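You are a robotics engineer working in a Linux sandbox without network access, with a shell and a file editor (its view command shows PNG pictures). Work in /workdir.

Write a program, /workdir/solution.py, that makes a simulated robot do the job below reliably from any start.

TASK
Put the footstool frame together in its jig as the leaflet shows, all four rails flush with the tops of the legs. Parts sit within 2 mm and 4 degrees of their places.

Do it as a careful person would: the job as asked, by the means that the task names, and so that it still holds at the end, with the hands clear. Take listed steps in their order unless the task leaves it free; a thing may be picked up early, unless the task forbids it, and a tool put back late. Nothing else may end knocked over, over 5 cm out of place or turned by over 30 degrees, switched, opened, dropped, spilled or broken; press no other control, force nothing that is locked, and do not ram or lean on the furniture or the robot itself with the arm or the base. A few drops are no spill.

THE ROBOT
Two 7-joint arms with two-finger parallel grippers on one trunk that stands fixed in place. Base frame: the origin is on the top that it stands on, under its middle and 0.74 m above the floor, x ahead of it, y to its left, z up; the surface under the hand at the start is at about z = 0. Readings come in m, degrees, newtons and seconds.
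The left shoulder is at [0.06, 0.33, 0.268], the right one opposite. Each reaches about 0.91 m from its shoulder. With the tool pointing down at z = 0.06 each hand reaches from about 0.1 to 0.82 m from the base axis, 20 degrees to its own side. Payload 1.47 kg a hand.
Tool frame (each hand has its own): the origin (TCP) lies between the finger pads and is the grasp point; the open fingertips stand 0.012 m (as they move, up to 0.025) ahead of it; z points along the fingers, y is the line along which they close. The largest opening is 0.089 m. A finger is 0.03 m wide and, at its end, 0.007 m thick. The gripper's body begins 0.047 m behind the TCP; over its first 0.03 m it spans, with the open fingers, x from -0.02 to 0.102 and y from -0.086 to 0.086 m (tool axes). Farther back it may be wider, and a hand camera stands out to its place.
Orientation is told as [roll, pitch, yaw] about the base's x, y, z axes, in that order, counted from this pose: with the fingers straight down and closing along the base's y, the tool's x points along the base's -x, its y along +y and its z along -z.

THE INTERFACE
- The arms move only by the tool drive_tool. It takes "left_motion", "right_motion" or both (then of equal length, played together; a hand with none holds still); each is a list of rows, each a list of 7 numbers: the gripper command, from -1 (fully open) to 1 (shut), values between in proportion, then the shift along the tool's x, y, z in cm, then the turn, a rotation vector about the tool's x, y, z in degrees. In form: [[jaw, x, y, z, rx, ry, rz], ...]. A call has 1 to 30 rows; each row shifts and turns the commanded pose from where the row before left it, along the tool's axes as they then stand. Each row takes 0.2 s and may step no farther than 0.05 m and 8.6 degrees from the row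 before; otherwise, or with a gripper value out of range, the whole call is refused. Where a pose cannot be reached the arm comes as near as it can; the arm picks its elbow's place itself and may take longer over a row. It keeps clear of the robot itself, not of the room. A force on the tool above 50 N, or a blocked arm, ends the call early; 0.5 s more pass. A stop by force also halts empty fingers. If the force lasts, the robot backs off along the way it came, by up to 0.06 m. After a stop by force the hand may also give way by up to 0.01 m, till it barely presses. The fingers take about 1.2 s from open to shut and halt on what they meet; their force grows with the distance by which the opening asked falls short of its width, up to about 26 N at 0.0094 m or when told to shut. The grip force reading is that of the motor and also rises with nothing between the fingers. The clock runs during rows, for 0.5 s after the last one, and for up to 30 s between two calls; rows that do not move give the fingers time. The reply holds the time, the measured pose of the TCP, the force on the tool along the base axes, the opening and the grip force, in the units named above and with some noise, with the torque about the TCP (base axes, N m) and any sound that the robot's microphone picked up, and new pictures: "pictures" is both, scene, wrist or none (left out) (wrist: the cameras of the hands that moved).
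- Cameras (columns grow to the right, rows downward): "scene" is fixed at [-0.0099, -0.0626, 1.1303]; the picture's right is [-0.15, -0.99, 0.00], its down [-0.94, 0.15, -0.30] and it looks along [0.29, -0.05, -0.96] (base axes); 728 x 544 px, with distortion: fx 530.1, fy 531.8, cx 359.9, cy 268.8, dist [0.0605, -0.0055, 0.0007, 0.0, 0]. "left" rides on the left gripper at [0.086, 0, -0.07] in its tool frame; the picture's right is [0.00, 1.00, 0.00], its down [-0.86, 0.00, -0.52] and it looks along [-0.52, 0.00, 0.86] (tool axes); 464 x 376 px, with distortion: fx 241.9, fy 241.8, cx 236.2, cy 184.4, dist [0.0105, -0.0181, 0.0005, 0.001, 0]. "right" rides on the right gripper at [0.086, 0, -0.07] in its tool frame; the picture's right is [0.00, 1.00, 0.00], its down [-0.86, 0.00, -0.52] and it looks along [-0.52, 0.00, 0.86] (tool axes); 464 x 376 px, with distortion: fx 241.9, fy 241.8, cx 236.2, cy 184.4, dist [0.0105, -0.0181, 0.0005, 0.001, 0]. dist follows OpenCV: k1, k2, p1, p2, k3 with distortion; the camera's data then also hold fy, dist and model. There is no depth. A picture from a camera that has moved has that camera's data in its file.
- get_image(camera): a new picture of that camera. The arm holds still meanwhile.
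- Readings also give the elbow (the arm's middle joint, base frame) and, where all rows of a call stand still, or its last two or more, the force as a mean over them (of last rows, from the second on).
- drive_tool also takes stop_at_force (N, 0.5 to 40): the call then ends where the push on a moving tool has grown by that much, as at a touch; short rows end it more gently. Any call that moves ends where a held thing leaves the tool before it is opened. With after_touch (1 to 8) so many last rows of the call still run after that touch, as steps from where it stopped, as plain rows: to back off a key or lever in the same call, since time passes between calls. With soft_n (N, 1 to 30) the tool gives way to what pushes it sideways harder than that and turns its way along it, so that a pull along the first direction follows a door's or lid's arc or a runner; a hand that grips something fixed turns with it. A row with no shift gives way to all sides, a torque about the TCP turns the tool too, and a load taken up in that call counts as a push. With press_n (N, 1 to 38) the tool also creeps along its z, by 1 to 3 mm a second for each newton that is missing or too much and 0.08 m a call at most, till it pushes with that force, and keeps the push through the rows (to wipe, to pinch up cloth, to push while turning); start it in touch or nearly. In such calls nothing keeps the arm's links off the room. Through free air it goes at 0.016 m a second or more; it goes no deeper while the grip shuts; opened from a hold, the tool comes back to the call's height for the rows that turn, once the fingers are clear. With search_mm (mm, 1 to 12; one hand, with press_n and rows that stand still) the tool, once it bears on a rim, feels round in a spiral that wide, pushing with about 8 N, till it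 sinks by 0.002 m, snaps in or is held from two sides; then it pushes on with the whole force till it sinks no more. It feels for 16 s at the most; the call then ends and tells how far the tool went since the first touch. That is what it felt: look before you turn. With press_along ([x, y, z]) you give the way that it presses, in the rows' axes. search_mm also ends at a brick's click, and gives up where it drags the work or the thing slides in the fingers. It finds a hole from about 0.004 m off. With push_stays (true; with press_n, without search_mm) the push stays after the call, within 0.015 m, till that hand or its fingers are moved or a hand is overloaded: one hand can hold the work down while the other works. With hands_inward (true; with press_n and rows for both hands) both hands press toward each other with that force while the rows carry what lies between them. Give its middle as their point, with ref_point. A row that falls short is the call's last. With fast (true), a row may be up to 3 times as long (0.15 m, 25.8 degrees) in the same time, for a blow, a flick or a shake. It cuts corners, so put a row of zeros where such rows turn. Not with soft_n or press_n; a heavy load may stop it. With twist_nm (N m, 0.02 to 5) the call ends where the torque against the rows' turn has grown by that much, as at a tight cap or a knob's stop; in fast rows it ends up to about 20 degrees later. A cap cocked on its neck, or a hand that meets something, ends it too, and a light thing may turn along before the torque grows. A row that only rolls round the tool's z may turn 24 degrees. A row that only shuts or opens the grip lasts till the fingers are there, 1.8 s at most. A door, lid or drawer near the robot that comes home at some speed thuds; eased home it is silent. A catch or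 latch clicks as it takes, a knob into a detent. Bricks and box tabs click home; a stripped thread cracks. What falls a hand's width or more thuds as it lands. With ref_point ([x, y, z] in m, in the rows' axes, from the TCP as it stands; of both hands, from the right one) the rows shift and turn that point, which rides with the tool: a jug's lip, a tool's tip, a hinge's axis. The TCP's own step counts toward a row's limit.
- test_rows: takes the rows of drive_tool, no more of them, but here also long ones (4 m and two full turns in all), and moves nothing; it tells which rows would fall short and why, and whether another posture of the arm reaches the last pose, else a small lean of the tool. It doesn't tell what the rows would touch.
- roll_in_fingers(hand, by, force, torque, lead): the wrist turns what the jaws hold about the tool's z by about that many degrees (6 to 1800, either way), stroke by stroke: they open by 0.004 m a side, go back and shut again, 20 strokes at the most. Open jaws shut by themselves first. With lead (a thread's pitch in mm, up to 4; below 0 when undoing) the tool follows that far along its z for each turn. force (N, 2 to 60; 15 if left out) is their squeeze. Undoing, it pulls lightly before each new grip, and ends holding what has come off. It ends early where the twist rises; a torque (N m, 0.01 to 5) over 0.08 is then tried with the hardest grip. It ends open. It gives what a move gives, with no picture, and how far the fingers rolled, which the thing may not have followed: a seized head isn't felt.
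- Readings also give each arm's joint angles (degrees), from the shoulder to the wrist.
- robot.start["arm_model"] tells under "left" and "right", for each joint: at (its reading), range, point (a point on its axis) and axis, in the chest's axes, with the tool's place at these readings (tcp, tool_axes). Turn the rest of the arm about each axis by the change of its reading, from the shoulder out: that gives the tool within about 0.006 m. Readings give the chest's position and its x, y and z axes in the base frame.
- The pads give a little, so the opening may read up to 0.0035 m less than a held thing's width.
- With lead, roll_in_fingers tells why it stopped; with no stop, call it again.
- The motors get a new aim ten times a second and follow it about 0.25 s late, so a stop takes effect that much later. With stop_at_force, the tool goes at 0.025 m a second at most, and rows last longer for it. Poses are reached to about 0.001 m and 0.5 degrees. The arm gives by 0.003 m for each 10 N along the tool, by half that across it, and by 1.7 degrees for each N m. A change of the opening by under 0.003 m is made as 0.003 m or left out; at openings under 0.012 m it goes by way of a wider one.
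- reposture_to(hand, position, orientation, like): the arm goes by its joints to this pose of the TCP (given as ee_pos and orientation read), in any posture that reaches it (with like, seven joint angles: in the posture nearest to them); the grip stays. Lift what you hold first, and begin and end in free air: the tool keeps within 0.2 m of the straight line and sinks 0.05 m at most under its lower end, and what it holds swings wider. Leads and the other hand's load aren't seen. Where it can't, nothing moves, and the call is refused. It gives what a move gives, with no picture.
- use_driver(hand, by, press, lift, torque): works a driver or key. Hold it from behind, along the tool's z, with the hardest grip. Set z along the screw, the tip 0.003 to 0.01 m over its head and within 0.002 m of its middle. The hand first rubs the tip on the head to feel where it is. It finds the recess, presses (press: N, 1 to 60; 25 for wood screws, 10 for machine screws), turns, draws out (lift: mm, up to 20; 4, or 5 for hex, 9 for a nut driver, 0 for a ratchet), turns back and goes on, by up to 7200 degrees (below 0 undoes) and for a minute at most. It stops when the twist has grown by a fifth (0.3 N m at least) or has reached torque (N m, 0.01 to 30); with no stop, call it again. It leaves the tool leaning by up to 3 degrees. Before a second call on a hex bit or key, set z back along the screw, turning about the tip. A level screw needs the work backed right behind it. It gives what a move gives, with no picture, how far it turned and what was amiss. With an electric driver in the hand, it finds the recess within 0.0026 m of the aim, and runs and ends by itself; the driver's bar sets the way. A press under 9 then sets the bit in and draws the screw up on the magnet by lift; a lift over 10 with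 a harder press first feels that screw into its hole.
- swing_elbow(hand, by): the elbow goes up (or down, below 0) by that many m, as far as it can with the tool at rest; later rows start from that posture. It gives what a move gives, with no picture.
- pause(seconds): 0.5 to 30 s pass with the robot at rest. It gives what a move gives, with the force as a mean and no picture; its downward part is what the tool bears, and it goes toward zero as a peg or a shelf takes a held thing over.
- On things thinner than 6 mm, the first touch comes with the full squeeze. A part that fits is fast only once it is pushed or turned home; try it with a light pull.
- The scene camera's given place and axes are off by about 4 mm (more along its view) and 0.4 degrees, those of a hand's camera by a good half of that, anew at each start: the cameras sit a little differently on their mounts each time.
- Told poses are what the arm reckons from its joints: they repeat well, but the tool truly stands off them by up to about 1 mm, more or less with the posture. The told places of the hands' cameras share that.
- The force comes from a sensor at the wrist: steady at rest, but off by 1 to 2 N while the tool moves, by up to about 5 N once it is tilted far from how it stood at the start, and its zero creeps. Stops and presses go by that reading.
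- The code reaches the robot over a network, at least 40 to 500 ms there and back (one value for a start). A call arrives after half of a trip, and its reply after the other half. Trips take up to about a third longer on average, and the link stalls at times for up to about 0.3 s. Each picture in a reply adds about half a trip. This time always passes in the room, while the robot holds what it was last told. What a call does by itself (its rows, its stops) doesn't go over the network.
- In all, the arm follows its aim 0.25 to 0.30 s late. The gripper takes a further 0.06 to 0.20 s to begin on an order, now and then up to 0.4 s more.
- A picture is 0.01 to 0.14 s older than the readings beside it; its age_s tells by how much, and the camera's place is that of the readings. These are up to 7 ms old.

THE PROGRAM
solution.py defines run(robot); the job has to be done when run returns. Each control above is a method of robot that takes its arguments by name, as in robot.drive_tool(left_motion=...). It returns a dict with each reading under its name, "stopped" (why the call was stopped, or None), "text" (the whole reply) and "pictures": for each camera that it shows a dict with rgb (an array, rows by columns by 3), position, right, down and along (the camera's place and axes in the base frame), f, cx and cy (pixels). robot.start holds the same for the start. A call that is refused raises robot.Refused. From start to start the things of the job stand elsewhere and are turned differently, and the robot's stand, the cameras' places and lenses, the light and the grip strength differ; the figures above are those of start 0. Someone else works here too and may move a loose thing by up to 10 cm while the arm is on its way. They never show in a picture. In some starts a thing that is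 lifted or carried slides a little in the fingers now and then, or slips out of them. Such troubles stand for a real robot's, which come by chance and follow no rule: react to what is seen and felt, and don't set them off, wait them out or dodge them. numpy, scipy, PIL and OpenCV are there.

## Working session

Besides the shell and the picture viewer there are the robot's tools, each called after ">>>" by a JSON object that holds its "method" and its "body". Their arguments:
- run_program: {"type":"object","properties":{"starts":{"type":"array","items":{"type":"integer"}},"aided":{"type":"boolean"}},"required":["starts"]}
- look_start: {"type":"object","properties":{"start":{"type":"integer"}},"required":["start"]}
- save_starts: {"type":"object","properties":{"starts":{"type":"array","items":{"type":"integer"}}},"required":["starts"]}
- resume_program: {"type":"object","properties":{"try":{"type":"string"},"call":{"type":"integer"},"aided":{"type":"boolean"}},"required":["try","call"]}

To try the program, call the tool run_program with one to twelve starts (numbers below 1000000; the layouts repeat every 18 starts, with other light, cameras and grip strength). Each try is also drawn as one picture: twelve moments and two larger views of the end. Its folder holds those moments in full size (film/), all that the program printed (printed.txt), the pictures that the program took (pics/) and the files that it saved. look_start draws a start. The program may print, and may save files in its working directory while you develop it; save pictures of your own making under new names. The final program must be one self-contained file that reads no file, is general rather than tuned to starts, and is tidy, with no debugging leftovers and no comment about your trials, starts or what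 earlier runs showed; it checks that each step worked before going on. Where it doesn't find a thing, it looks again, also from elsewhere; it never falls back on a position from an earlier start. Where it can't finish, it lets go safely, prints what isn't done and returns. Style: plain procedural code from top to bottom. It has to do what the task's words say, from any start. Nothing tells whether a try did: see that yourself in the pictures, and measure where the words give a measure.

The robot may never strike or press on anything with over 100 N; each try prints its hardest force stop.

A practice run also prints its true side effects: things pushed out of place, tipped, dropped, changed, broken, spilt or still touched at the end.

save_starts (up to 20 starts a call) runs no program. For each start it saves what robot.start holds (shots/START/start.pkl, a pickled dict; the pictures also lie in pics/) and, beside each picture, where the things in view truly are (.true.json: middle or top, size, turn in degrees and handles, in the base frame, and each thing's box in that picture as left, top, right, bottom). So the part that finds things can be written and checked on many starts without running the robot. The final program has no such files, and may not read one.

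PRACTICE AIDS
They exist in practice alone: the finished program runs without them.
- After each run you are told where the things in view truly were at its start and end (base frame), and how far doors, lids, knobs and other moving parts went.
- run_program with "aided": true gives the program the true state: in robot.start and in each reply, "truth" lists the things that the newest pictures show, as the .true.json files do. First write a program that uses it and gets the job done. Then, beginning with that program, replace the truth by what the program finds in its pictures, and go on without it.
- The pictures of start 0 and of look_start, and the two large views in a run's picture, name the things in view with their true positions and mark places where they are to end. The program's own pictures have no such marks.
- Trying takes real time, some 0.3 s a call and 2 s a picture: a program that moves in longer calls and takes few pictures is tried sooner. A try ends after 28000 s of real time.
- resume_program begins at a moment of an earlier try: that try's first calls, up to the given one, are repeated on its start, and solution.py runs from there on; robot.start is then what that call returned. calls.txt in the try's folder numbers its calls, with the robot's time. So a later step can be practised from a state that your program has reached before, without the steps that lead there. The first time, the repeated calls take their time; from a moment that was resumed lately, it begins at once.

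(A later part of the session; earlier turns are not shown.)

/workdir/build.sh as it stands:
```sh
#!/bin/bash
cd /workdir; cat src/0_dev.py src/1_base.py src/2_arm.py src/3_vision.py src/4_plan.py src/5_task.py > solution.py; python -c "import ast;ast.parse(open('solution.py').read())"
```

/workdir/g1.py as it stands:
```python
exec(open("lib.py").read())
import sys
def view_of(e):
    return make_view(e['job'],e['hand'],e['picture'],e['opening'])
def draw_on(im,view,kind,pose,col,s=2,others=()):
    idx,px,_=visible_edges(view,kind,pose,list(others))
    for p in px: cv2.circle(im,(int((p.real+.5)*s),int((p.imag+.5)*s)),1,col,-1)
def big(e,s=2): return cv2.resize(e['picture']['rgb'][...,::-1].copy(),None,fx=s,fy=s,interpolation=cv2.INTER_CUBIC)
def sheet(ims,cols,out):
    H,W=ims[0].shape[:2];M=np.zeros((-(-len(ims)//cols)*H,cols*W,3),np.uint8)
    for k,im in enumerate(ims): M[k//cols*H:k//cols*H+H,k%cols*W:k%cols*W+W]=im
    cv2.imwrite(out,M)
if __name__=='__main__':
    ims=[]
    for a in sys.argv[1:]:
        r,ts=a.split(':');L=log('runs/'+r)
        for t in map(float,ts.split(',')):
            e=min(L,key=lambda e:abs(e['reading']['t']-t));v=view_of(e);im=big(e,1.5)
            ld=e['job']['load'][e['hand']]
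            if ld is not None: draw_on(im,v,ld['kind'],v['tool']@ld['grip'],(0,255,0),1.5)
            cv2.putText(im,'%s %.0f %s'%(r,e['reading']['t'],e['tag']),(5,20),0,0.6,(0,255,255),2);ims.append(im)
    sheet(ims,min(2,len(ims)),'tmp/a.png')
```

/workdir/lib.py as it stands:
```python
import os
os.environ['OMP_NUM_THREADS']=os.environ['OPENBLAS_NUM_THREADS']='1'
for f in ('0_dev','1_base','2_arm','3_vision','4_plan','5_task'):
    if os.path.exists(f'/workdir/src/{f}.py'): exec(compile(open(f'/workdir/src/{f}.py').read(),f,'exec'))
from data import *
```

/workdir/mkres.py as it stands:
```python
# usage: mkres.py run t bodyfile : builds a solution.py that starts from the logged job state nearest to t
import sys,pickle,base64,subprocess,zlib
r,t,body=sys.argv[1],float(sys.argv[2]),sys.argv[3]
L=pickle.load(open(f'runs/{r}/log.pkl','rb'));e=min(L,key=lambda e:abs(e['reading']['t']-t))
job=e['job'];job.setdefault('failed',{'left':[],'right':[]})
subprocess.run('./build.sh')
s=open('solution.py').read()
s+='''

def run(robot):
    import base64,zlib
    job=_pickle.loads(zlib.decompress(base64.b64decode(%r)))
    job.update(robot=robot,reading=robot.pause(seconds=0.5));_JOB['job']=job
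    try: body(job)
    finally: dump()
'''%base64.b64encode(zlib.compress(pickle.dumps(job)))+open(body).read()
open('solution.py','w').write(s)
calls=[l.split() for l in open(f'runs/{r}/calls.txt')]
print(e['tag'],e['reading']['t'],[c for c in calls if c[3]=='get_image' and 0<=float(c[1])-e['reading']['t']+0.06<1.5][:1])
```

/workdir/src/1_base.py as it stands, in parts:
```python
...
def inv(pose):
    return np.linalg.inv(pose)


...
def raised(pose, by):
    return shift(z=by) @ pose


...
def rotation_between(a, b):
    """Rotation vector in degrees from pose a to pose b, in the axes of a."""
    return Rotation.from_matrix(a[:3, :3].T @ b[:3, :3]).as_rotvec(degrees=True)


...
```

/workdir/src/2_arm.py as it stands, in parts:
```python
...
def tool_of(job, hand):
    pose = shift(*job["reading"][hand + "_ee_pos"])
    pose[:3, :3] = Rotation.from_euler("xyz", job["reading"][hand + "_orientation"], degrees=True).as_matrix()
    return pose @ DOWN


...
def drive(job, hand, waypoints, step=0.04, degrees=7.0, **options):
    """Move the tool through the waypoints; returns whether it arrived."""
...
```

>>> {"method": "resume_program", "body": {"try": "014_start0", "call": 325}}

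```text
start 0: the program ran to its end; ended at 650 s after 166 calls; force stops 0; side effects: stool short is still touched; picture: runs/015_start0/film.png
truly, at the start (base frame, m): slotted leg middle [0.321, 0.193, 0.075], turned 25.0 degrees; slotted leg middle [0.153, 0.176, 0.075], turned -66.0 degrees; slotted leg middle [0.362, 0.371, 0.075], turned 124.0 degrees; slotted leg middle [0.237, 0.368, 0.075], turned -40.0 degrees; long oak rail middle [0.287, -0.263, 0.018], turned -2.0 degrees; short walnut rail middle [0.395, -0.315, 0.018], turned 171.0 degrees; long oak rail middle [0.36, -0.545, 0.018], turned 179.0 degrees; short walnut rail middle [0.249, -0.406, 0.018], turned -167.0 degrees; footstool leaflet middle [0.62, -0.015, 0.133], turned -86.0 degrees
truly, at the end (base frame, m): slotted leg middle [0.405, -0.155, 0.087], turned 0.0 degrees; slotted leg middle [0.255, -0.155, 0.087], turned -90.0 degrees; slotted leg middle [0.405, 0.057, 0.088], turned 90.0 degrees; slotted leg middle [0.255, 0.057, 0.087], turned -180.0 degrees; long oak rail middle [0.255, -0.045, 0.145], turned 90.0 degrees; short walnut rail middle [0.33, 0.059, 0.168], turned -180.0 degrees; long oak rail middle [0.405, -0.046, 0.145], turned -90.0 degrees; short walnut rail middle [0.249, -0.406, 0.018], turned -167.0 degrees; footstool leaflet middle [0.62, -0.015, 0.133], turned -86.0 degrees
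creep [[0.0, 0.4, -0.4], [0.0, -0.4, 0.1]]
[624|868]    creep [[0.0, 0.0, -0.4], [-0.0, 0.5, 0.1]]
[627|875] not arrived right [0.0025 0.2271] stopped in row 9 (right hand): the force on the tool changed by as much as was asked; the commanded pose now lies on the row's line, as far along as the tool got
[627|875] lower 6.6 -> 2.4 [ 0.5 -1.7  0.2] [0.06, 0.1, -0.03]
[627|875] TAP 0 1.9 2.4 [ 1.1  -0.08]
[629|881] grip (-0.0 0.0 -0.4 | -0.01 -0.10 0.03) 0.88 local (-0.0 0.0 -0.4 | -0.01 -0.10 0.03) 0.88
[629|881] locate (1.1 3.7 0.4 | 0.04 -0.03 0.05) 0.61 263
[629|881] remeasure long (74.7 0.6 143.7 | 0.21 -0.06 90.28) 0.83 59
[629|881] remeasure leg (73.7 105.0 86.4 | -0.22 0.11 0.97) 0.6 56
[629|881] line up (-0.3 1.2 22.7 | -0.29 -0.20 0.69) target (-0.7 105.2 144.0 | -0.03 -0.01 -179.82)
[629|881]    creep [[-0.3, 2.2, -1.4], [-0.3, 4.0, -2.0]]
[631|884]    creep [[0.1, -0.1, -0.9], [0.1, -0.6, 0.1]]
[632|886]    creep [[-0.1, 0.2, 0.8], [-0.1, -0.3, 0.5]]
[633|888]    creep [[-0.1, 0.3, 0.6], [-0.1, 1.0, 0.0]]
[634|889]    creep [[0.2, -0.6, 0.3], [0.2, -0.0, -0.3]]
[635|891]    creep [[0.1, -0.2, -1.6], [0.1, -1.0, -0.6]]
[638|898] not arrived right [0.0034 0.0847] stopped in row 8 (right hand): the force on the tool changed by as much as was asked; the commanded pose now lies on the row's line, as far along as the tool got
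[638|898] lower 6.2 -> 3.2 [ 0.5 -1.3  0.3] [0.04, 0.0, -0.01]
[638|898] TAP 0 -1.9 3.2 [1.2  0.02]
[640|905] grip (0.0 -0.0 -0.4 | 0.00 -0.14 -0.01) 0.91 local (0.0 -0.0 -0.4 | 0.00 -0.14 -0.01) 0.91
[640|905] locate (1.2 3.7 1.0 | 0.03 -0.02 0.01) 0.58 258
[640|905] remeasure long (74.7 1.2 143.7 | 0.22 -0.07 90.35) 0.91 57
[640|905] remeasure leg (73.9 105.0 86.4 | -0.23 0.12 1.08) 0.37 58
[640|905] line up (-0.2 -1.1 21.7 | -0.17 -0.31 -0.16) target (-0.7 105.5 144.0 | -0.03 -0.01 -179.63)
[640|905]    creep [[-0.2, -0.8, -0.3], [-0.2, -1.3, -1.2]]
[642|909]    creep [[0.1, 0.3, 0.5], [0.1, -0.2, 1.0]]
[643|910]    creep [[-0.3, -1.0, -0.2], [-0.3, -0.2, -0.8]]
[644|912]    creep [[-0.1, 0.5, -0.4], [-0.1, 0.1, 0.3]]
[645|914]    creep [[-0.1, 0.6, -0.0], [-0.1, 0.2, -0.6]]
[646|916]    creep [[0.7, -0.6, 0.4], [0.7, -0.0, 0.1]]
[649|923] not arrived right [0.0024 0.2645] stopped in row 9 (right hand): the force on the tool changed by as much as was asked; the commanded pose now lies on the row's line, as far along as the tool got
[649|923] lower 6.8 -> 2.4 [ 0.8 -1.7  0.8] [0.1, 0.28, 0.03]
[649|923] TAP 0 0 2.4 [ 1.7  -0.26]
```

```bash
cd /workdir && grep -v "creep\|not arrived\|grip" runs/015_start0/printed.txt | cut -c1-130; grep -c creep runs/015_start0/printed.txt; sed -n 1,60p runs/015_start0/printed.txt | grep creep
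```

```text
[463|532] locate (1.3 0.0 -0.3 | 0.06 0.01 0.11) 0.83 261
[463|532] remeasure long (74.7 0.3 143.9 | 0.08 -0.00 90.06) 0.86 58
[463|532] remeasure leg (74.6 104.7 86.6 | 0.05 0.01 0.23) 0.95 58
[463|532] line up (-1.2 0.1 22.7 | -0.01 -0.20 -0.46) target (-0.4 105.1 144.0 | -0.03 -0.01 -179.94)
[470|548] lower 7.5 -> 4.3 [ 0.5 -0.7  0.2] [0.09, 0.07, -0.03]
[470|548] TAP 0 0 4.3 [ 1.1  -0.05]
[472|554] locate (1.2 -0.1 -0.2 | 0.05 0.01 0.08) 0.81 260
[472|554] remeasure long (74.8 0.9 143.9 | 0.09 -0.01 90.14) 0.93 57
[472|554] remeasure leg (74.6 104.7 86.6 | 0.06 0.00 0.37) 0.95 59
[472|554] line up (0.3 0.4 21.4 | 0.04 0.12 -0.19) target (-0.4 105.3 144.0 | -0.03 -0.01 -179.78)
[480|571] lower 7.1 -> 4.5 [ 0.4 -0.6  0.3] [0.1, 0.18, -0.05]
[480|571] TAP 0.7 0 4.5 [ 1.2  -0.16]
[482|578] locate (1.2 0.5 -0.4 | 0.12 -0.04 0.08) 0.8 255
[482|578] remeasure long (74.8 0.8 143.9 | 0.11 -0.01 90.15) 0.89 58
[482|578] remeasure leg (74.6 104.7 86.6 | 0.02 0.02 0.58) 0.93 56
[482|578] line up (0.8 0.8 22.0 | -0.45 0.22 0.10) target (-0.4 105.3 144.0 | -0.03 -0.01 -179.78)
[491|592] lower 7.0 -> 4.3 [ 0.1 -1.1  0. ] [0.12, 0.0, -0.06]
[491|592] TAP -0.7 0 4.3 [0.9  0.02]
[493|599] locate (1.1 1.8 -0.0 | 0.22 -0.03 0.09) 0.76 264
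[493|599] remeasure long (74.7 1.1 143.9 | 0.13 -0.01 90.14) 0.92 55
[493|599] remeasure leg (74.4 104.7 86.5 | -0.08 0.08 0.55) 0.92 61
[493|599] line up (-0.4 1.1 20.3 | -0.10 -0.26 0.22) target (-0.5 105.4 144.0 | -0.03 -0.01 -179.70)
[502|615] lower 7.1 -> 3.0 [ 0.3 -1.7  0.1] [0.08, 0.02, 0.0]
[502|615] TAP 1.0 0 3.0 [1. 0.]
[504|620] locate (1.1 2.4 0.5 | 0.10 -0.05 0.07) 0.68 263
[504|620] remeasure long (74.7 1.0 143.9 | 0.15 -0.01 90.16) 0.9 56
[504|620] remeasure leg (74.3 104.8 86.5 | -0.13 0.10 0.55) 0.74 61
[504|620] line up (0.5 0.2 21.3 | 0.17 -0.40 -0.22) target (-0.5 105.4 144.0 | -0.03 -0.01 -179.70)
[513|638] lower 7.0 -> 2.8 [ 0.5 -1.   0.1] [0.02, 0.08, -0.01]
[513|638] TAP -1.0 0 2.8 [ 1.   -0.06]
[515|645] locate (1.0 3.3 0.6 | 0.00 -0.01 0.03) 0.65 264
[515|645] remeasure long (74.7 1.3 143.9 | 0.17 -0.02 90.23) 0.93 58
[515|645] remeasure leg (74.3 104.8 86.4 | -0.14 0.10 0.39) 0.49 59
[515|645] line up (-0.1 0.6 21.6 | 0.15 0.03 -0.16) target (-0.6 105.5 144.0 | -0.03 -0.01 -179.63)
[521|656] lower 6.9 -> 2.7 [ 1.1 -1.   0.2] [0.03, 0.16, 0.0]
[521|656] TAP 1.4 0 2.7 [ 1.1  -0.14]
[523|664] locate (1.0 3.7 0.6 | -0.03 -0.06 0.05) 0.52 262
[523|664] remeasure long (74.7 2.1 143.9 | 0.18 -0.02 90.27) 0.97 56
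[523|664] remeasure leg (74.2 104.7 86.4 | -0.15 0.10 0.78) 0.41 59
[523|664] line up (1.3 -0.1 22.4 | 0.02 0.03 -0.28) target (-0.6 105.8 144.0 | -0.03 -0.01 -179.41)
[531|684] lower 6.5 -> 3.9 [ 0.2 -1.   0. ] [0.04, 0.0, -0.03]
[531|684] TAP -1.4 0 3.9 [0.9  0.02]
[533|691] locate (1.2 4.1 0.9 | 0.01 0.00 0.01) 0.59 262
[533|691] remeasure long (74.7 2.2 143.8 | 0.19 -0.02 90.23) 0.86 57
[533|691] remeasure leg (74.5 104.8 86.4 | -0.15 0.12 -0.10) 0.37 58
[533|691] line up (-1.4 -0.2 21.5 | 0.19 0.09 0.01) target (-0.6 105.8 144.0 | -0.03 -0.01 -179.38)
[542|706] lower 7.3 -> 3.1 [ 0.8 -1.4  0.4] [0.07, 0.08, -0.06]
[542|706] TAP 1.9 0 3.1 [ 1.3  -0.06]
[545|712] locate (1.1 3.7 0.9 | 0.01 0.02 0.06) 0.61 257
[545|712] remeasure long (74.7 2.3 143.8 | 0.20 -0.02 90.28) 0.94 55
[545|712] remeasure leg (74.2 104.9 86.4 | -0.15 0.10 0.83) 0.35 57
[545|712] line up (1.9 -0.3 21.8 | 0.04 0.26 -0.03) target (-0.6 105.9 144.0 | -0.03 -0.01 -179.34)
[551|723] lower 6.9 -> 3.2 [ 0.4 -0.9 -0.3] [0.04, 0.05, -0.03]
[551|723] TAP -1.9 0 3.2 [ 0.6  -0.03]
[553|729] locate (0.9 3.5 1.1 | 0.01 0.01 0.03) 0.54 264
[553|729] remeasure long (74.7 2.4 143.8 | 0.20 -0.03 90.22) 0.87 57
[553|729] remeasure leg (74.2 104.8 86.4 | -0.14 0.09 0.46) 0.34 57
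[553|729] line up (-1.5 -0.3 22.3 | 0.16 0.01 0.13) target (-0.6 105.9 144.0 | -0.03 -0.01 -179.33)
[560|740] lower 6.8 -> 2.3 [ 0.4 -1.   0.2] [0.0, 0.06, -0.03]
[560|740] TAP 0 0 2.3 [ 1.1  -0.04]
[562|745] locate (1.2 3.8 0.5 | -0.03 -0.06 0.05) 0.53 255
[562|745] remeasure long (74.7 2.4 143.8 | 0.20 -0.03 90.24) 0.91 56
[562|745] remeasure leg (74.1 105.1 86.4 | -0.16 0.10 0.40) 0.32 56
[562|745] line up (-0.2 -0.8 22.3 | -0.08 -0.07 -0.22) target (-0.6 105.9 144.0 | -0.03 -0.01 -179.30)
[569|761] lower 7.5 -> 2.4 [ 0.8 -1.3  0. ] [0.03, 0.13, -0.04]
[569|761] TAP 0 0.7 2.4 [ 0.9  -0.11]
[571|766] locate (1.0 3.0 0.3 | 0.04 -0.03 0.05) 0.58 259
[571|766] remeasure long (74.7 2.5 143.8 | 0.20 -0.04 90.32) 0.91 57
[571|766] remeasure leg (74.2 105.0 86.4 | -0.15 0.10 0.03) 0.38 57
[571|766] line up (-0.5 -0.2 22.8 | -0.05 0.18 0.03) target (-0.6 105.9 144.0 | -0.03 -0.01 -179.28)
[577|778] lower 6.6 -> 2.5 [ 1.1 -0.9 -0.3] [-0.01, 0.09, -0.06]
[577|778] TAP 0 -0.7 2.5 [ 0.6  -0.07]
[579|785] locate (1.1 3.0 0.7 | 0.02 0.02 0.04) 0.6 255
[579|785] remeasure long (74.7 2.4 143.8 | 0.20 -0.05 90.34) 0.92 55
[579|785] remeasure leg (74.3 105.1 86.4 | -0.16 0.10 -0.09) 0.36 57
[579|785] line up (0.2 -0.5 21.3 | -0.04 -0.16 -0.02) target (-0.6 105.9 144.0 | -0.03 -0.01 -179.32)
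[588|800] lower 6.7 -> 2.1 [ 0.4 -1.3  2.4] [0.04, 0.18, 0.04]
[588|800] TAP 0 1.0 2.1 [ 3.3  -0.16]
[590|806] locate (1.3 3.0 0.1 | 0.08 -0.05 0.06) 0.58 260
[590|806] remeasure long (74.7 0.9 143.8 | 0.21 -0.04 90.18) 0.93 60
[590|807] remeasure leg (74.1 104.9 86.4 | -0.17 0.10 0.68) 0.72 57
[590|807] line up (0.4 0.4 23.2 | -0.05 -0.17 -0.02) target (-0.6 105.3 144.0 | -0.03 -0.01 -179.74)
[595|813] lower 6.9 -> 3.0 [ 0.9 -1.6 -0.2] [0.11, 0.17, 0.01]
[595|813] TAP 0 -1.0 3.0 [ 0.7  -0.15]
[597|819] locate (1.3 4.1 0.5 | -0.01 -0.09 0.06) 0.62 262
[597|819] remeasure long (74.7 0.9 143.8 | 0.21 -0.05 90.27) 0.87 59
[597|819] remeasure leg (74.1 105.0 86.5 | -0.19 0.11 0.62) 0.54 57
[597|819] line up (0.0 0.4 21.9 | -0.23 0.13 0.00) target (-0.6 105.3 144.0 | -0.03 -0.01 -179.73)
[604|829] lower 6.8 -> 2.6 [ 0.6 -1.1  0.3] [0.05, 0.05, 0.01]
[604|829] TAP 0 1.4 2.6 [ 1.2  -0.03]
[606|836] locate (1.1 2.9 0.4 | 0.08 -0.01 0.05) 0.59 260
[606|836] remeasure long (74.7 1.4 143.8 | 0.21 -0.06 90.29) 0.94 60
[606|836] remeasure leg (73.9 105.0 86.4 | -0.21 0.11 0.74) 0.64 57
[606|836] line up (-0.3 0.6 22.3 | -0.25 -0.21 -0.11) target (-0.7 105.6 144.0 | -0.03 -0.01 -179.57)
[616|852] lower 7.9 -> 3.3 [ 0.6 -1.4  0.4] [0.06, 0.09, -0.03]
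[616|852] TAP 0 -1.4 3.3 [ 1.3  -0.07]
[618|858] locate (1.5 3.0 0.6 | -0.03 -0.09 0.02) 0.52 258
[618|858] remeasure long (74.7 2.9 143.8 | 0.21 -0.06 90.27) 0.83 55
[618|858] remeasure leg (74.0 105.0 86.5 | -0.21 0.12 1.03) 0.37 56
[618|858] line up (-0.7 -1.0 21.9 | 0.03 -0.40 -0.31) target (-0.7 106.1 144.0 | -0.03 -0.01 -179.16)
[627|875] lower 6.6 -> 2.4 [ 0.5 -1.7  0.2] [0.06, 0.1, -0.03]
[627|875] TAP 0 1.9 2.4 [ 1.1  -0.08]
[629|881] locate (1.1 3.7 0.4 | 0.04 -0.03 0.05) 0.61 263
[629|881] remeasure long (74.7 0.6 143.7 | 0.21 -0.06 90.28) 0.83 59
[629|881] remeasure leg (73.7 105.0 86.4 | -0.22 0.11 0.97) 0.6 56
[629|881] line up (-0.3 1.2 22.7 | -0.29 -0.20 0.69) target (-0.7 105.2 144.0 | -0.03 -0.01 -179.82)
[638|898] lower 6.2 -> 3.2 [ 0.5 -1.3  0.3] [0.04, 0.0, -0.01]
[638|898] TAP 0 -1.9 3.2 [1.2  0.02]
[640|905] locate (1.2 3.7 1.0 | 0.03 -0.02 0.01) 0.58 258
[640|905] remeasure long (74.7 1.2 143.7 | 0.22 -0.07 90.35) 0.91 57
[640|905] remeasure leg (73.9 105.0 86.4 | -0.23 0.12 1.08) 0.37 58
[640|905] line up (-0.2 -1.1 21.7 | -0.17 -0.31 -0.16) target (-0.7 105.5 144.0 | -0.03 -0.01 -179.63)
[649|923] lower 6.8 -> 2.4 [ 0.8 -1.7  0.8] [0.1, 0.28, 0.03]
[649|923] TAP 0 0 2.4 [ 1.7  -0.26]
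97
[463|532]    creep [[-1.2, 0.7, -1.4], [-1.2, -0.5, -2.0]]
[465|537]    creep [[0.7, -0.5, -0.3], [0.7, 0.1, 0.4]]
[466|539]    creep [[-0.2, -0.2, 0.2], [-0.2, 0.5, -0.1]]
[467|541]    creep [[-0.4, 0.2, 0.4], [-0.4, -0.7, 0.1]]
[468|543]    creep [[-0.3, -0.1, -0.2], [-0.3, 0.3, -0.5]]
[472|554]    creep [[-0.4, 0.6, -0.6], [-0.4, 0.1, -0.3]]
[474|558]    creep [[-0.2, 0.6, 0.1], [-0.2, 1.1, -0.7]]
[475|560]    creep [[-0.3, -0.4, -0.2], [-0.3, -0.1, 0.4]]
[476|561]    creep [[0.0, -0.5, -0.1], [0.0, -0.2, 0.5]]
[476|563]    creep [[0.0, 0.0, 0.6], [0.0, -0.7, -0.2]]
[477|565]    creep [[-0.1, 0.2, -0.1], [-0.1, -0.5, -0.9]]
[482|578]    creep [[1.5, 0.7, -1.3], [1.5, 1.0, -0.7]]
[485|581]    creep [[0.4, -0.1, 0.3], [0.4, -0.1, 0.6]]
[486|583]    creep [[-0.7, 0.1, -0.6], [-0.7, 0.1, -0.3]]
[486|584]    creep [[0.3, 0.1, -0.3], [0.3, 0.1, -1.3]]
[487|586]    creep [[0.4, 0.0, 0.7], [0.4, 0.0, 1.0]]
[488|587]    creep [[-0.5, 0.2, -0.3], [-0.5, -0.1, 0.0]]
[493|599]    creep [[-1.4, 0.8, 1.0], [-1.4, 1.4, 0.4]]
[495|603]    creep [[-0.1, 0.7, 0.4], [-0.1, 1.3, 1.1]]
[496|604]    creep [[0.7, 0.2, -0.5], [0.7, -0.5, -1.0]]
[497|605]    creep [[-0.4, -0.5, -0.3], [-0.4, -1.2, -0.9]]
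[498|607]    creep [[0.1, -0.1, 0.0], [0.1, 0.5, 0.7]]
[499|608]    creep [[0.1, 0.0, 0.0], [0.1, 0.6, 0.9]]
```

```bash
cd /workdir && for k in 0 2 3 1; do echo == $k; grep -B7 "PROUD short" runs/014_start$k/printed.txt | grep "lower\|PROUD\|line up\|not arr" | cut -c1-150; done; ls runs/015_start0/pics | head -5; ls runs/015_start0/pics | wc -l
```

```text
== 0
[463|672] line up (-0.2 0.2 -0.7 | -0.01 -0.20 -0.04) [ 0.6 -0.2 -1.1]
[465|677] not arrived right [0.0147 0.0728] stopped in row 6 (right hand): the force on the tool changed by as much as was asked; the commanded pose n
[465|677] lower 19.7 -> 14.7 [-0.2 -1.   0.3] [0.06, 0.0, -0.04]
[471|690] not arrived right [0.0037 0.    ] stopped in row 28 (right hand): the force on the tool changed by as much as was asked; the commanded pose 
[471|690] lower 20.7 -> 3.6 [ 0.2 -0.7 -0.1] [0.11, -0.04, -0.04]
[471|690] PROUD short 0.6
[522|765] line up (-0.3 -0.4 0.2 | -0.12 0.08 -0.05) [ 0.5 -1.2 -0.9]
[526|772] lower 19.7 -> -0.3 [ 0.6 -1.2 -0.5] [0.13, 0.09, 0.01]
[528|777] not arrived right [0.0037 0.171 ] stopped in row 9 (right hand): the force on the tool changed by as much as was asked; the commanded pose n
[528|777] lower 7.0 -> 3.7 [ 0.5 -0.8  0.6] [0.09, 0.14, 0.04]
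[528|777] PROUD short -0.3
== 2
[567|750] line up (-0.1 0.9 -0.3 | -0.19 0.09 -0.24) [ 0.1  0.2 -0.4]
[569|753] not arrived right [0.0162 0.4028] stopped in row 5 (right hand): the force on the tool changed by as much as was asked; the commanded pose n
[569|753] lower 20.0 -> 16.2 [ 0.  -0.2  0.1] [-0.03, 0.04, -0.05]
[570|755] not arrived right [0.0205 0.4711] stopped in row 3 (right hand): the force on the tool changed by as much as was asked; the commanded pose n
[570|755] lower 22.0 -> 21.9 [-0.2 -0.2  0.2] [-0.04, 0.0, -0.06]
[570|755] PROUD short 18.9
[841|1079] line up (-0.2 0.1 -0.1 | 0.02 0.05 0.06) [ 0.  -0.9 -0.5]
[843|1084] not arrived right [0.0133 0.0948] stopped in row 7 (right hand): the force on the tool changed by as much as was asked; the commanded pose 
[843|1084] lower 20.0 -> 13.3 [-0.4 -1.1  0.4] [0.07, 0.06, -0.06]
[845|1087] not arrived right [0.0191 0.0806] stopped in row 4 (right hand): the force on the tool changed by as much as was asked; the commanded pose 
[845|1087] lower 19.2 -> 19.1 [-0.5 -0.8  0.6] [0.05, 0.04, -0.05]
[845|1087] PROUD short 16.1
== 3
[524|761] line up (0.3 0.5 -0.1 | -0.13 0.01 -0.19) [ 0.  -0.9 -0.4]
[527|766] lower 20.0 -> 0.6 [ 0.2 -1.  -0.7] [-0.01, 0.0, -0.01]
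[530|773] not arrived right [0.0038 0.368 ] stopped in row 11 (right hand): the force on the tool changed by as much as was asked; the commanded pose 
[530|773] lower 7.1 -> 3.8 [-0.6 -0.8  0.5] [0.04, -0.04, -0.04]
[530|773] PROUD short -0.2
[580|846] line up (0.0 -0.1 0.2 | 0.19 0.04 0.23) [ 0.2 -0.3 -0.4]
[584|852] lower 20.0 -> -0.4 [ 0.1 -0.5 -0.5] [0.02, 0.02, 0.0]
[586|857] not arrived right [0.0044 0.1606] stopped in row 8 (right hand): the force on the tool changed by as much as was asked; the commanded pose n
[586|857] lower 6.9 -> 4.4 [-0.1 -0.4  0.6] [0.02, 0.13, -0.02]
[586|857] PROUD short 0.4
== 1
[475|688] line up (-0.3 0.5 -0.2 | -0.08 0.06 0.21) [-0.2  0.  -0.7]
[478|692] not arrived right [0.0067 0.5168] stopped in row 10 (right hand): the force on the tool changed by as much as was asked; the commanded pose 
[478|692] lower 19.8 -> 6.7 [-0.3  0.1 -1.9] [0.01, 0.0, -0.01]
[480|696] not arrived right [0.0126 0.1   ] stopped in row 5 (right hand): the force on the tool changed by as much as was asked; the commanded pose n
[480|696] lower 12.7 -> 12.6 [ 0.4  0.1 -0.2] [-0.03, 0.2, 0.02]
[480|696] PROUD short 9.6
[769|1073] line up (-0.3 0.6 -0.6 | 0.20 -0.14 0.07) [ 0.1 -0.4 -0.4]
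[772|1079] lower 19.7 -> 1.6 [-0.6  0.4  4.1] [-0.05, 0.41, -0.04]
[775|1084] lower 7.2 -> -0.2 [-0.3 -1.4  2.5] [-0.04, 0.28, 0.09]
[775|1084] PROUD short -4.2
[827|1153] line up (-0.3 -1.0 -0.6 | -0.01 -0.32 -0.16) [-0.5 -0.2 -0.6]
[831|1159] lower 20.1 -> -0.7 [-0.9 -0.1 -0.8] [-0.06, -0.06, 0.01]
[833|1163] not arrived right [0.0041 0.3038] stopped in row 7 (right hand): the force on the tool changed by as much as was asked; the commanded pose 
[833|1163] lower 6.9 -> 4.1 [-1.1 -0.3  0.6] [-0.03, 0.04, 0.01]
[833|1163] PROUD short 0.1
364_right.json
364_right.png
367_right.json
367_right.png
376_right.json
40
```

```bash
cd /workdir && cat g3.py | head -30; python - <<'EOF'
exec(open("g1.py").read().split("if __name__")[0])
L=log('runs/015_start0')
ims=[cv2.resize(L[k]['picture']['rgb'][150:376,120:350,::-1].copy(),None,fx=3.4,fy=3.4,interpolation=cv2.INTER_CUBIC) for k in (0,1,4,8)]
sheet(ims,2,'tmp/a.png')
cv2.imwrite('tmp/b.png',big(L[1],3))
EOF
```

```text
from g1 import *
ims=[]
for a in sys.argv[1:]:
    r,ts=a.split(':');L=log('runs/'+r)
    for t in map(float,ts.split(',')):
        e=min(L,key=lambda e:abs(e['reading']['t']-t));v=view_of(e);im=big(e,2);job=e['job']
        bs=[('jig',job['jig'])]+[(p['kind'],p['pose']) for p in job['parts'] if p['state']=='seated']
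        ld=job['load'][e['hand']]
        if ld is not None: bs.append((ld['kind'],v['tool']@ld['grip']))
        if os.environ.get('D'):
          for k,p in bs: draw_on(im,v,k,p,{'jig':(255,0,0),'leg':(0,0,255)}.get(k,(0,255,0)),2,[b for b in bs if b[1] is not p])
        cv2.putText(im,'%s %.0f %s'%(r,e['reading']['t'],e['tag']),(5,20),0,0.6,(0,255,255),2);ims.append(im)
sheet(ims,min(2,len(ims)),'tmp/a.png')
```

View /workdir/tmp/a.png

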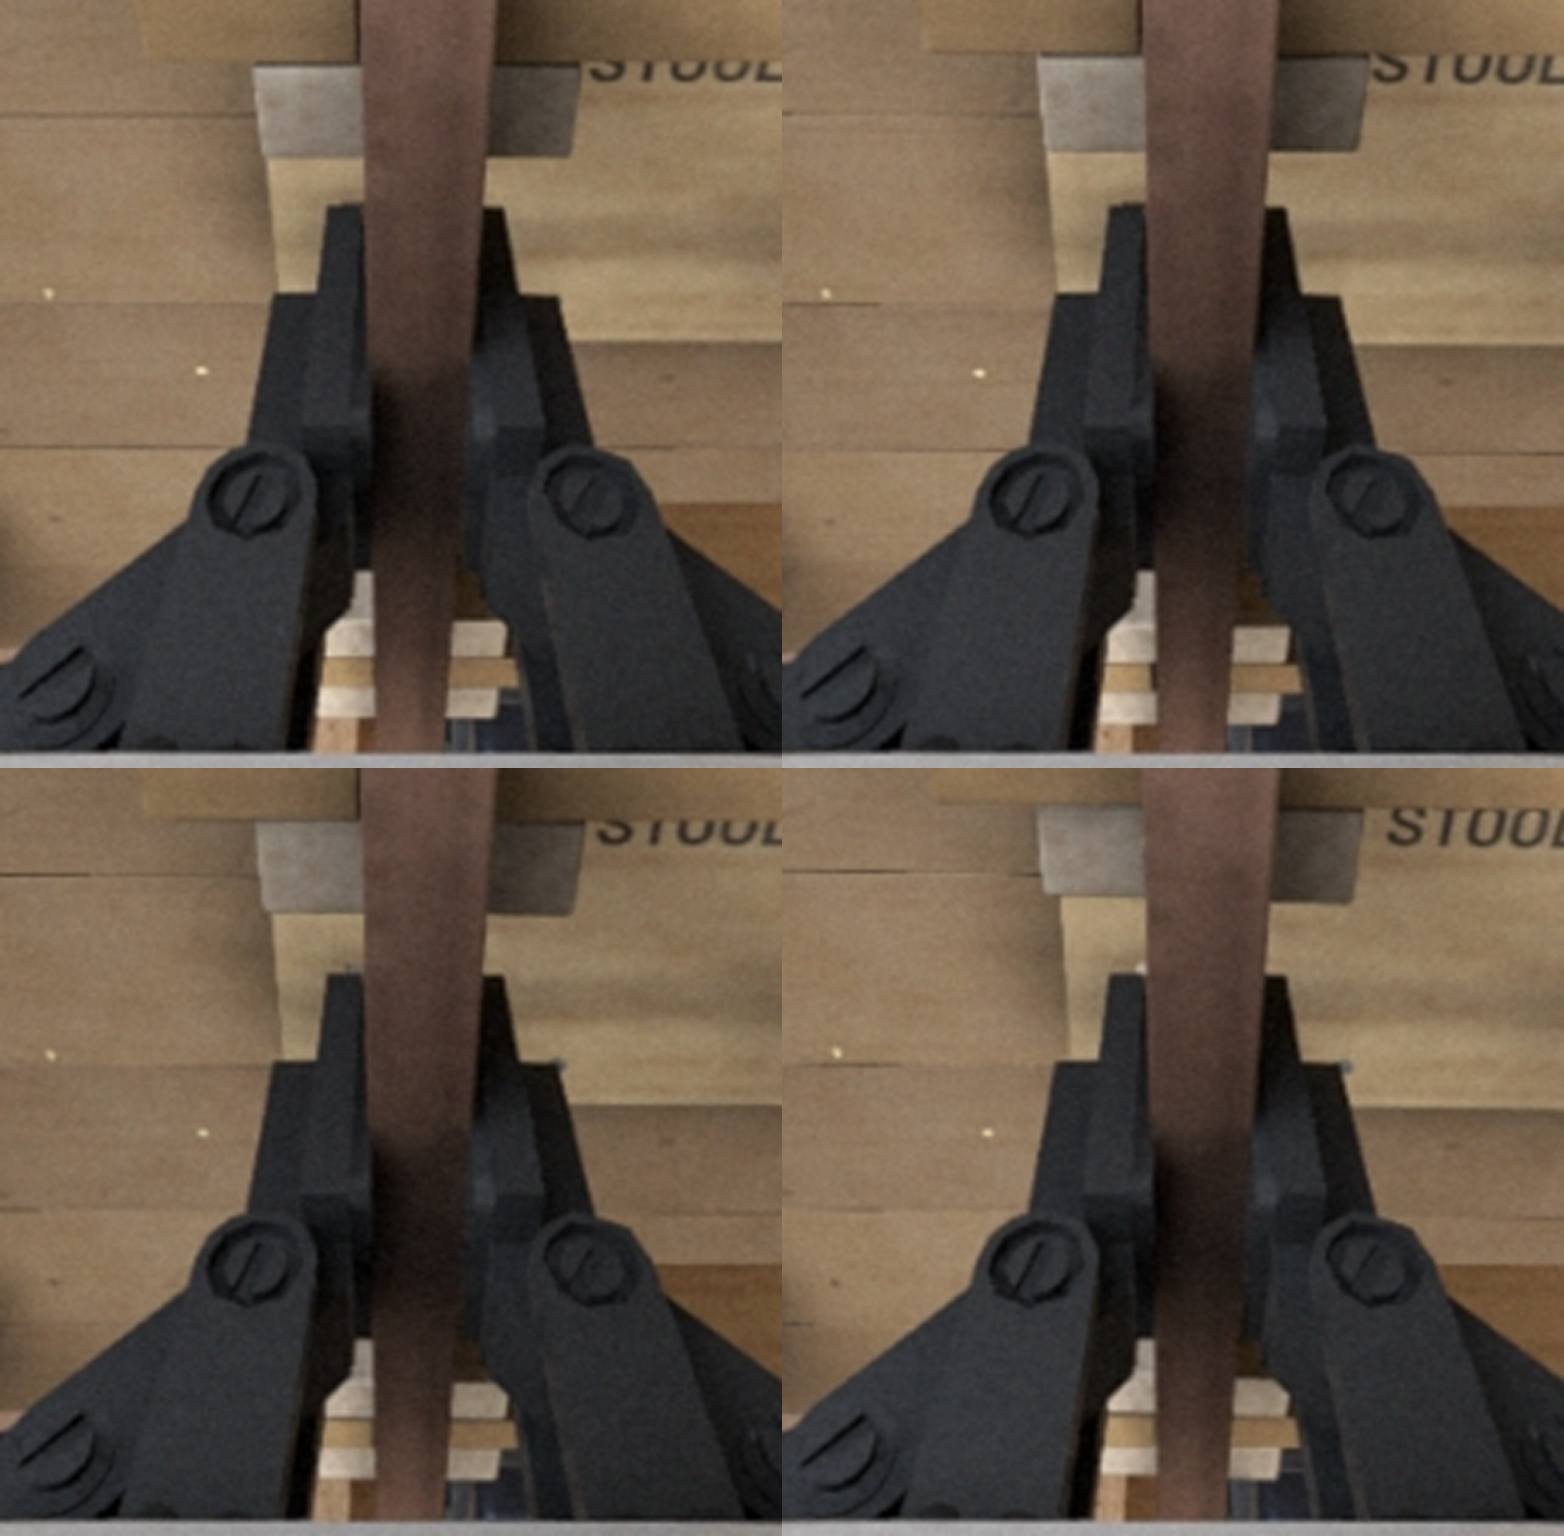

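View /workdir/tmp/b.png

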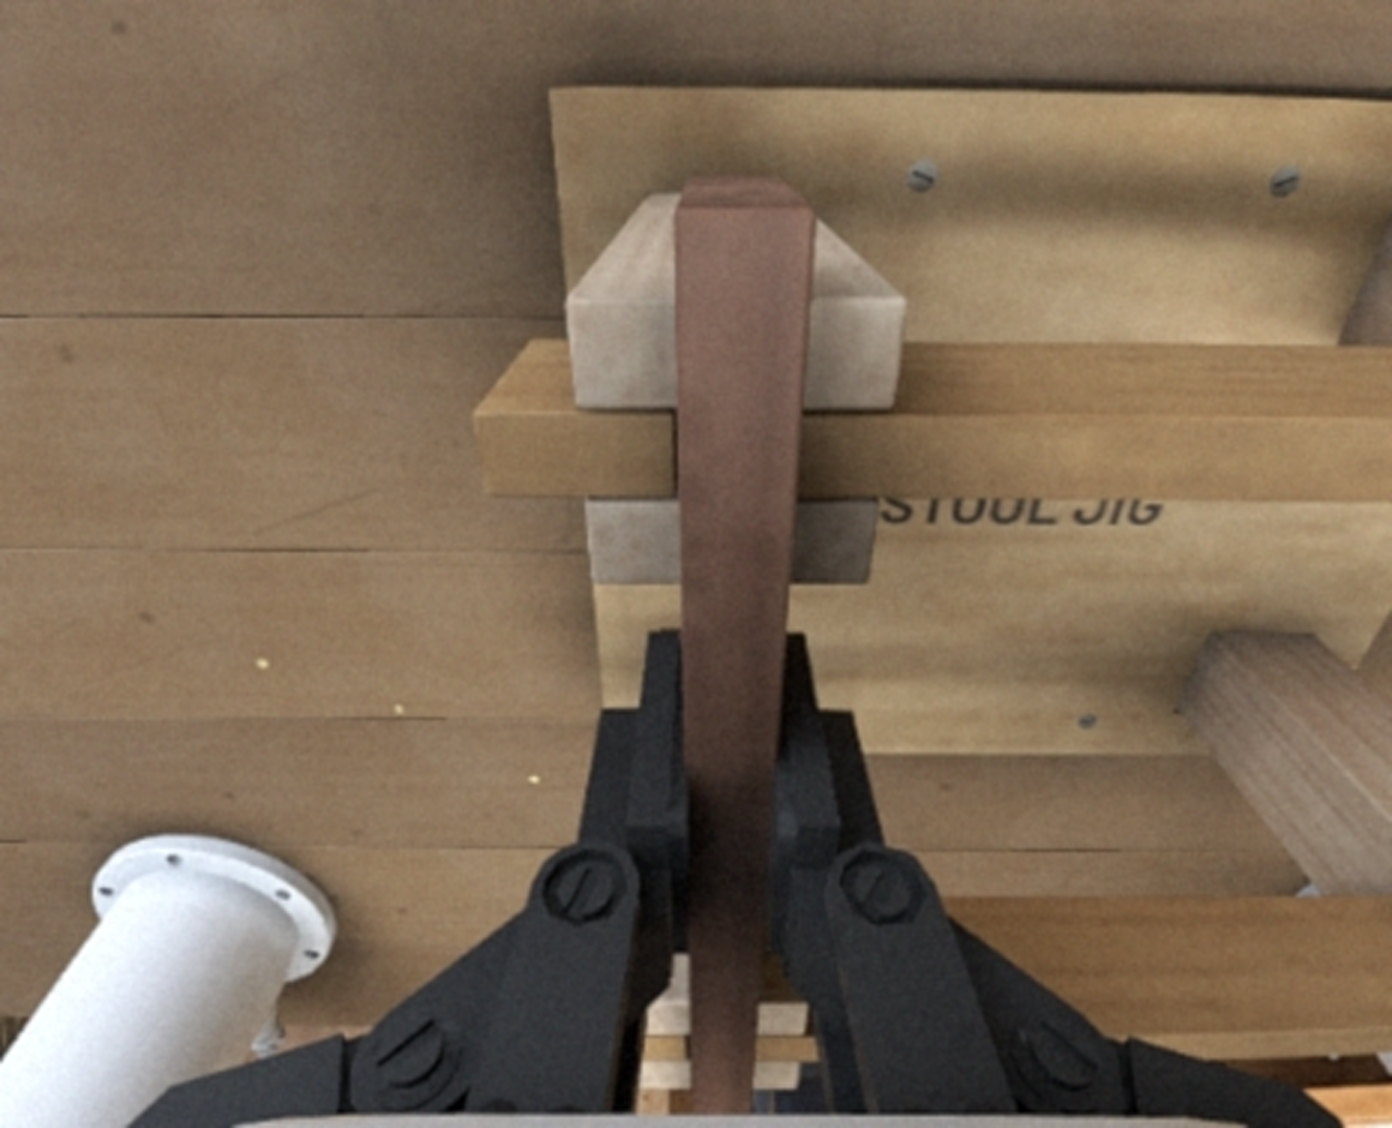

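```bash
cd /workdir && python - <<'EOF'
exec(open("g1.py").read().split("if __name__")[0])
L=log('runs/014_start0')
es=[min(L,key=lambda e:abs(e['reading']['t']-t)) for t in (411,423)]
print([(e['tag'],e['reading']['t']) for e in es])
ims=[]
for e in es:
    ims.append(cv2.resize(e['picture']['rgb'][:,110:360,::-1].copy(),None,fx=3.2,fy=3.2,interpolation=cv2.INTER_CUBIC))
sheet(ims,2,'tmp/a.png')
EOF
```

```text
[('seat', 411.2), ('seated', 423.3)]
```

View /workdir/tmp/a.png

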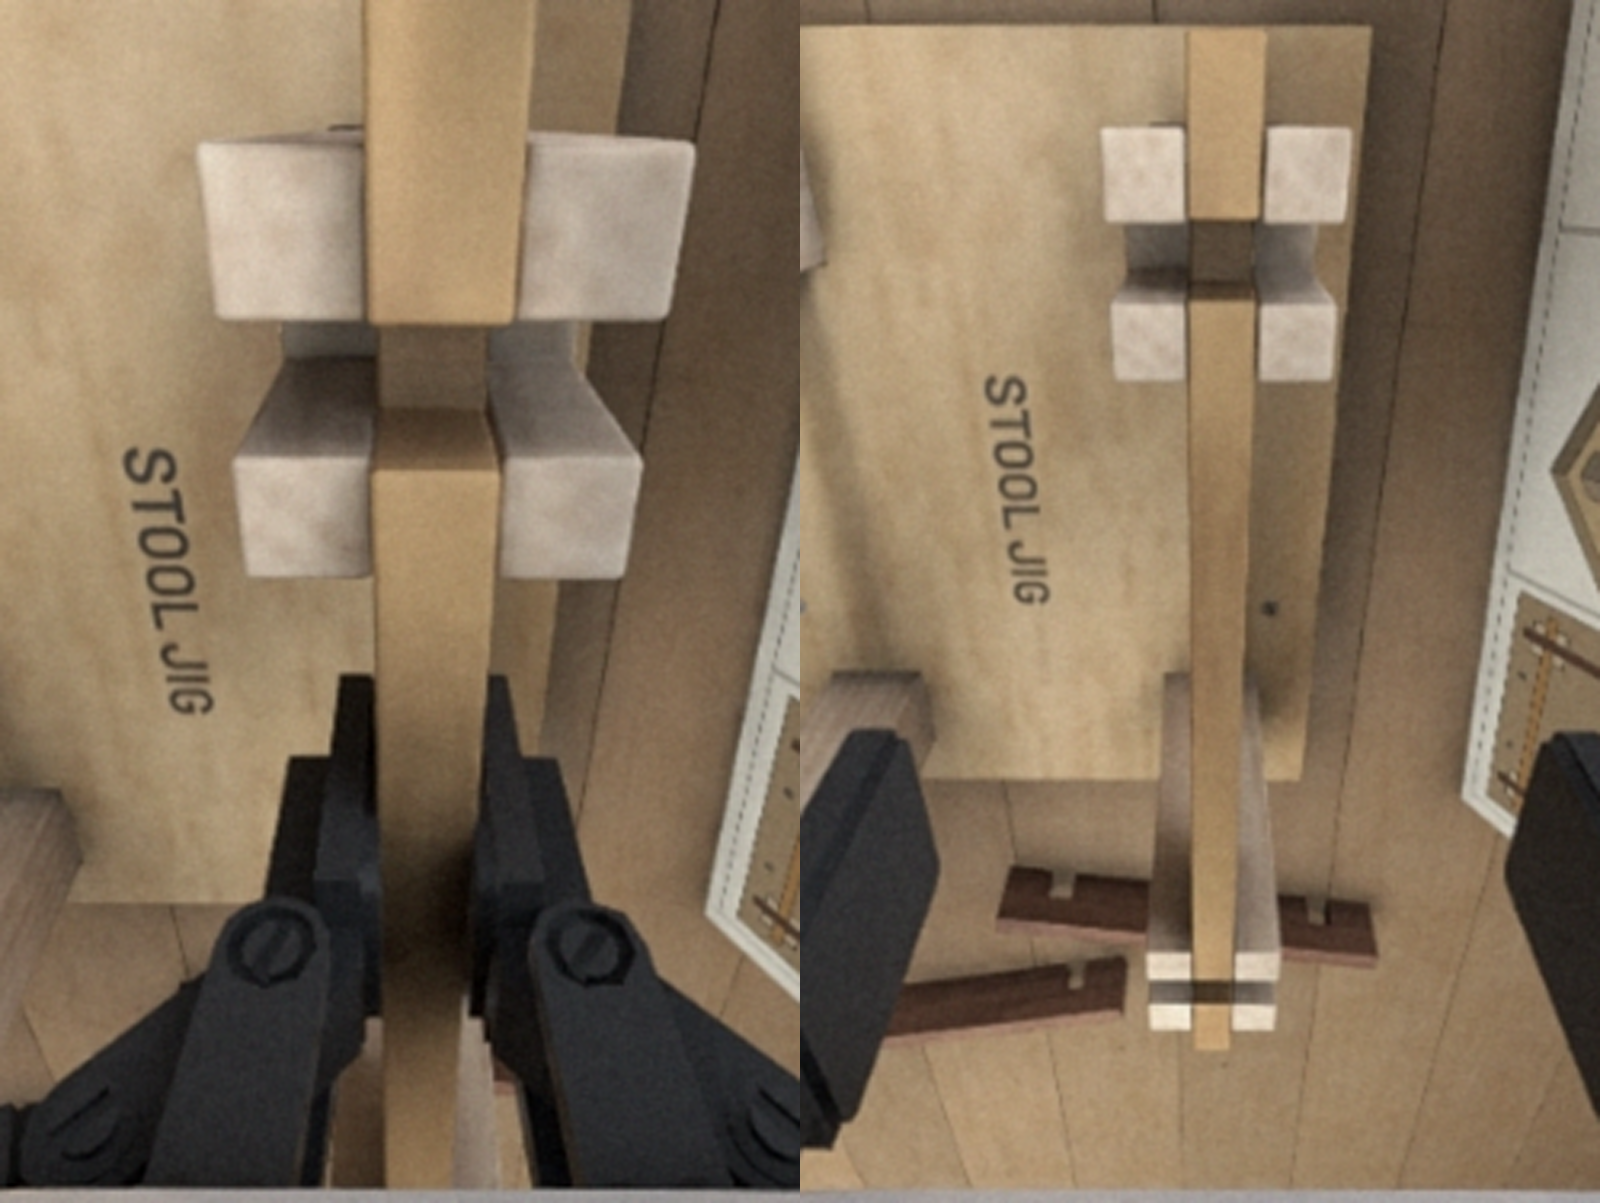

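```bash
cd /workdir && cat > tmp/b2.py <<'EOF'

def body(job):
    hand='right';robot=job['robot']
    drive(job,hand,[raised(job['aim'][hand],0.06)],step=0.005)
    t0=tool_of(job,hand);cmd=np.zeros(3)
    def go(rows,tag):
        job['reading']=robot.drive_tool(right_motion=[[1,*[v/10 for v in r],0,0,0] for r in rows])
        cmd[:]+=np.sum(rows,0)
        d=inv(t0)@tool_of(job,hand)
        print(tag,np.round(cmd,1),np.round(d[:3,3]*1000-cmd,1),np.round(rotation_between(t0,tool_of(job,hand)),2),job['reading']['right_joint angles'])
    for k in range(3): go([[0,0,0]],'null')
    for s in(1,-1):
        for k in range(10): go([[0,0.2*s,0]],'y')
    for s in(1,-1):
        for k in range(10): go([[0.2*s,0,0]],'x')
    for k in range(3):
        for j in range(3): go([[0,0,0.8]]*3,'down')
        go([[0,0,-3.6]]*2,'up')
    for k in range(3):
        go([[0,0,0.2]]*12,'slow');go([[0,0,0]]*6,'wait')
EOF
python mkres.py 014_start0 460.2 tmp/b2.py
```

```text
seat 460.2 [['325', '460.3', 's', 'get_image']]
```

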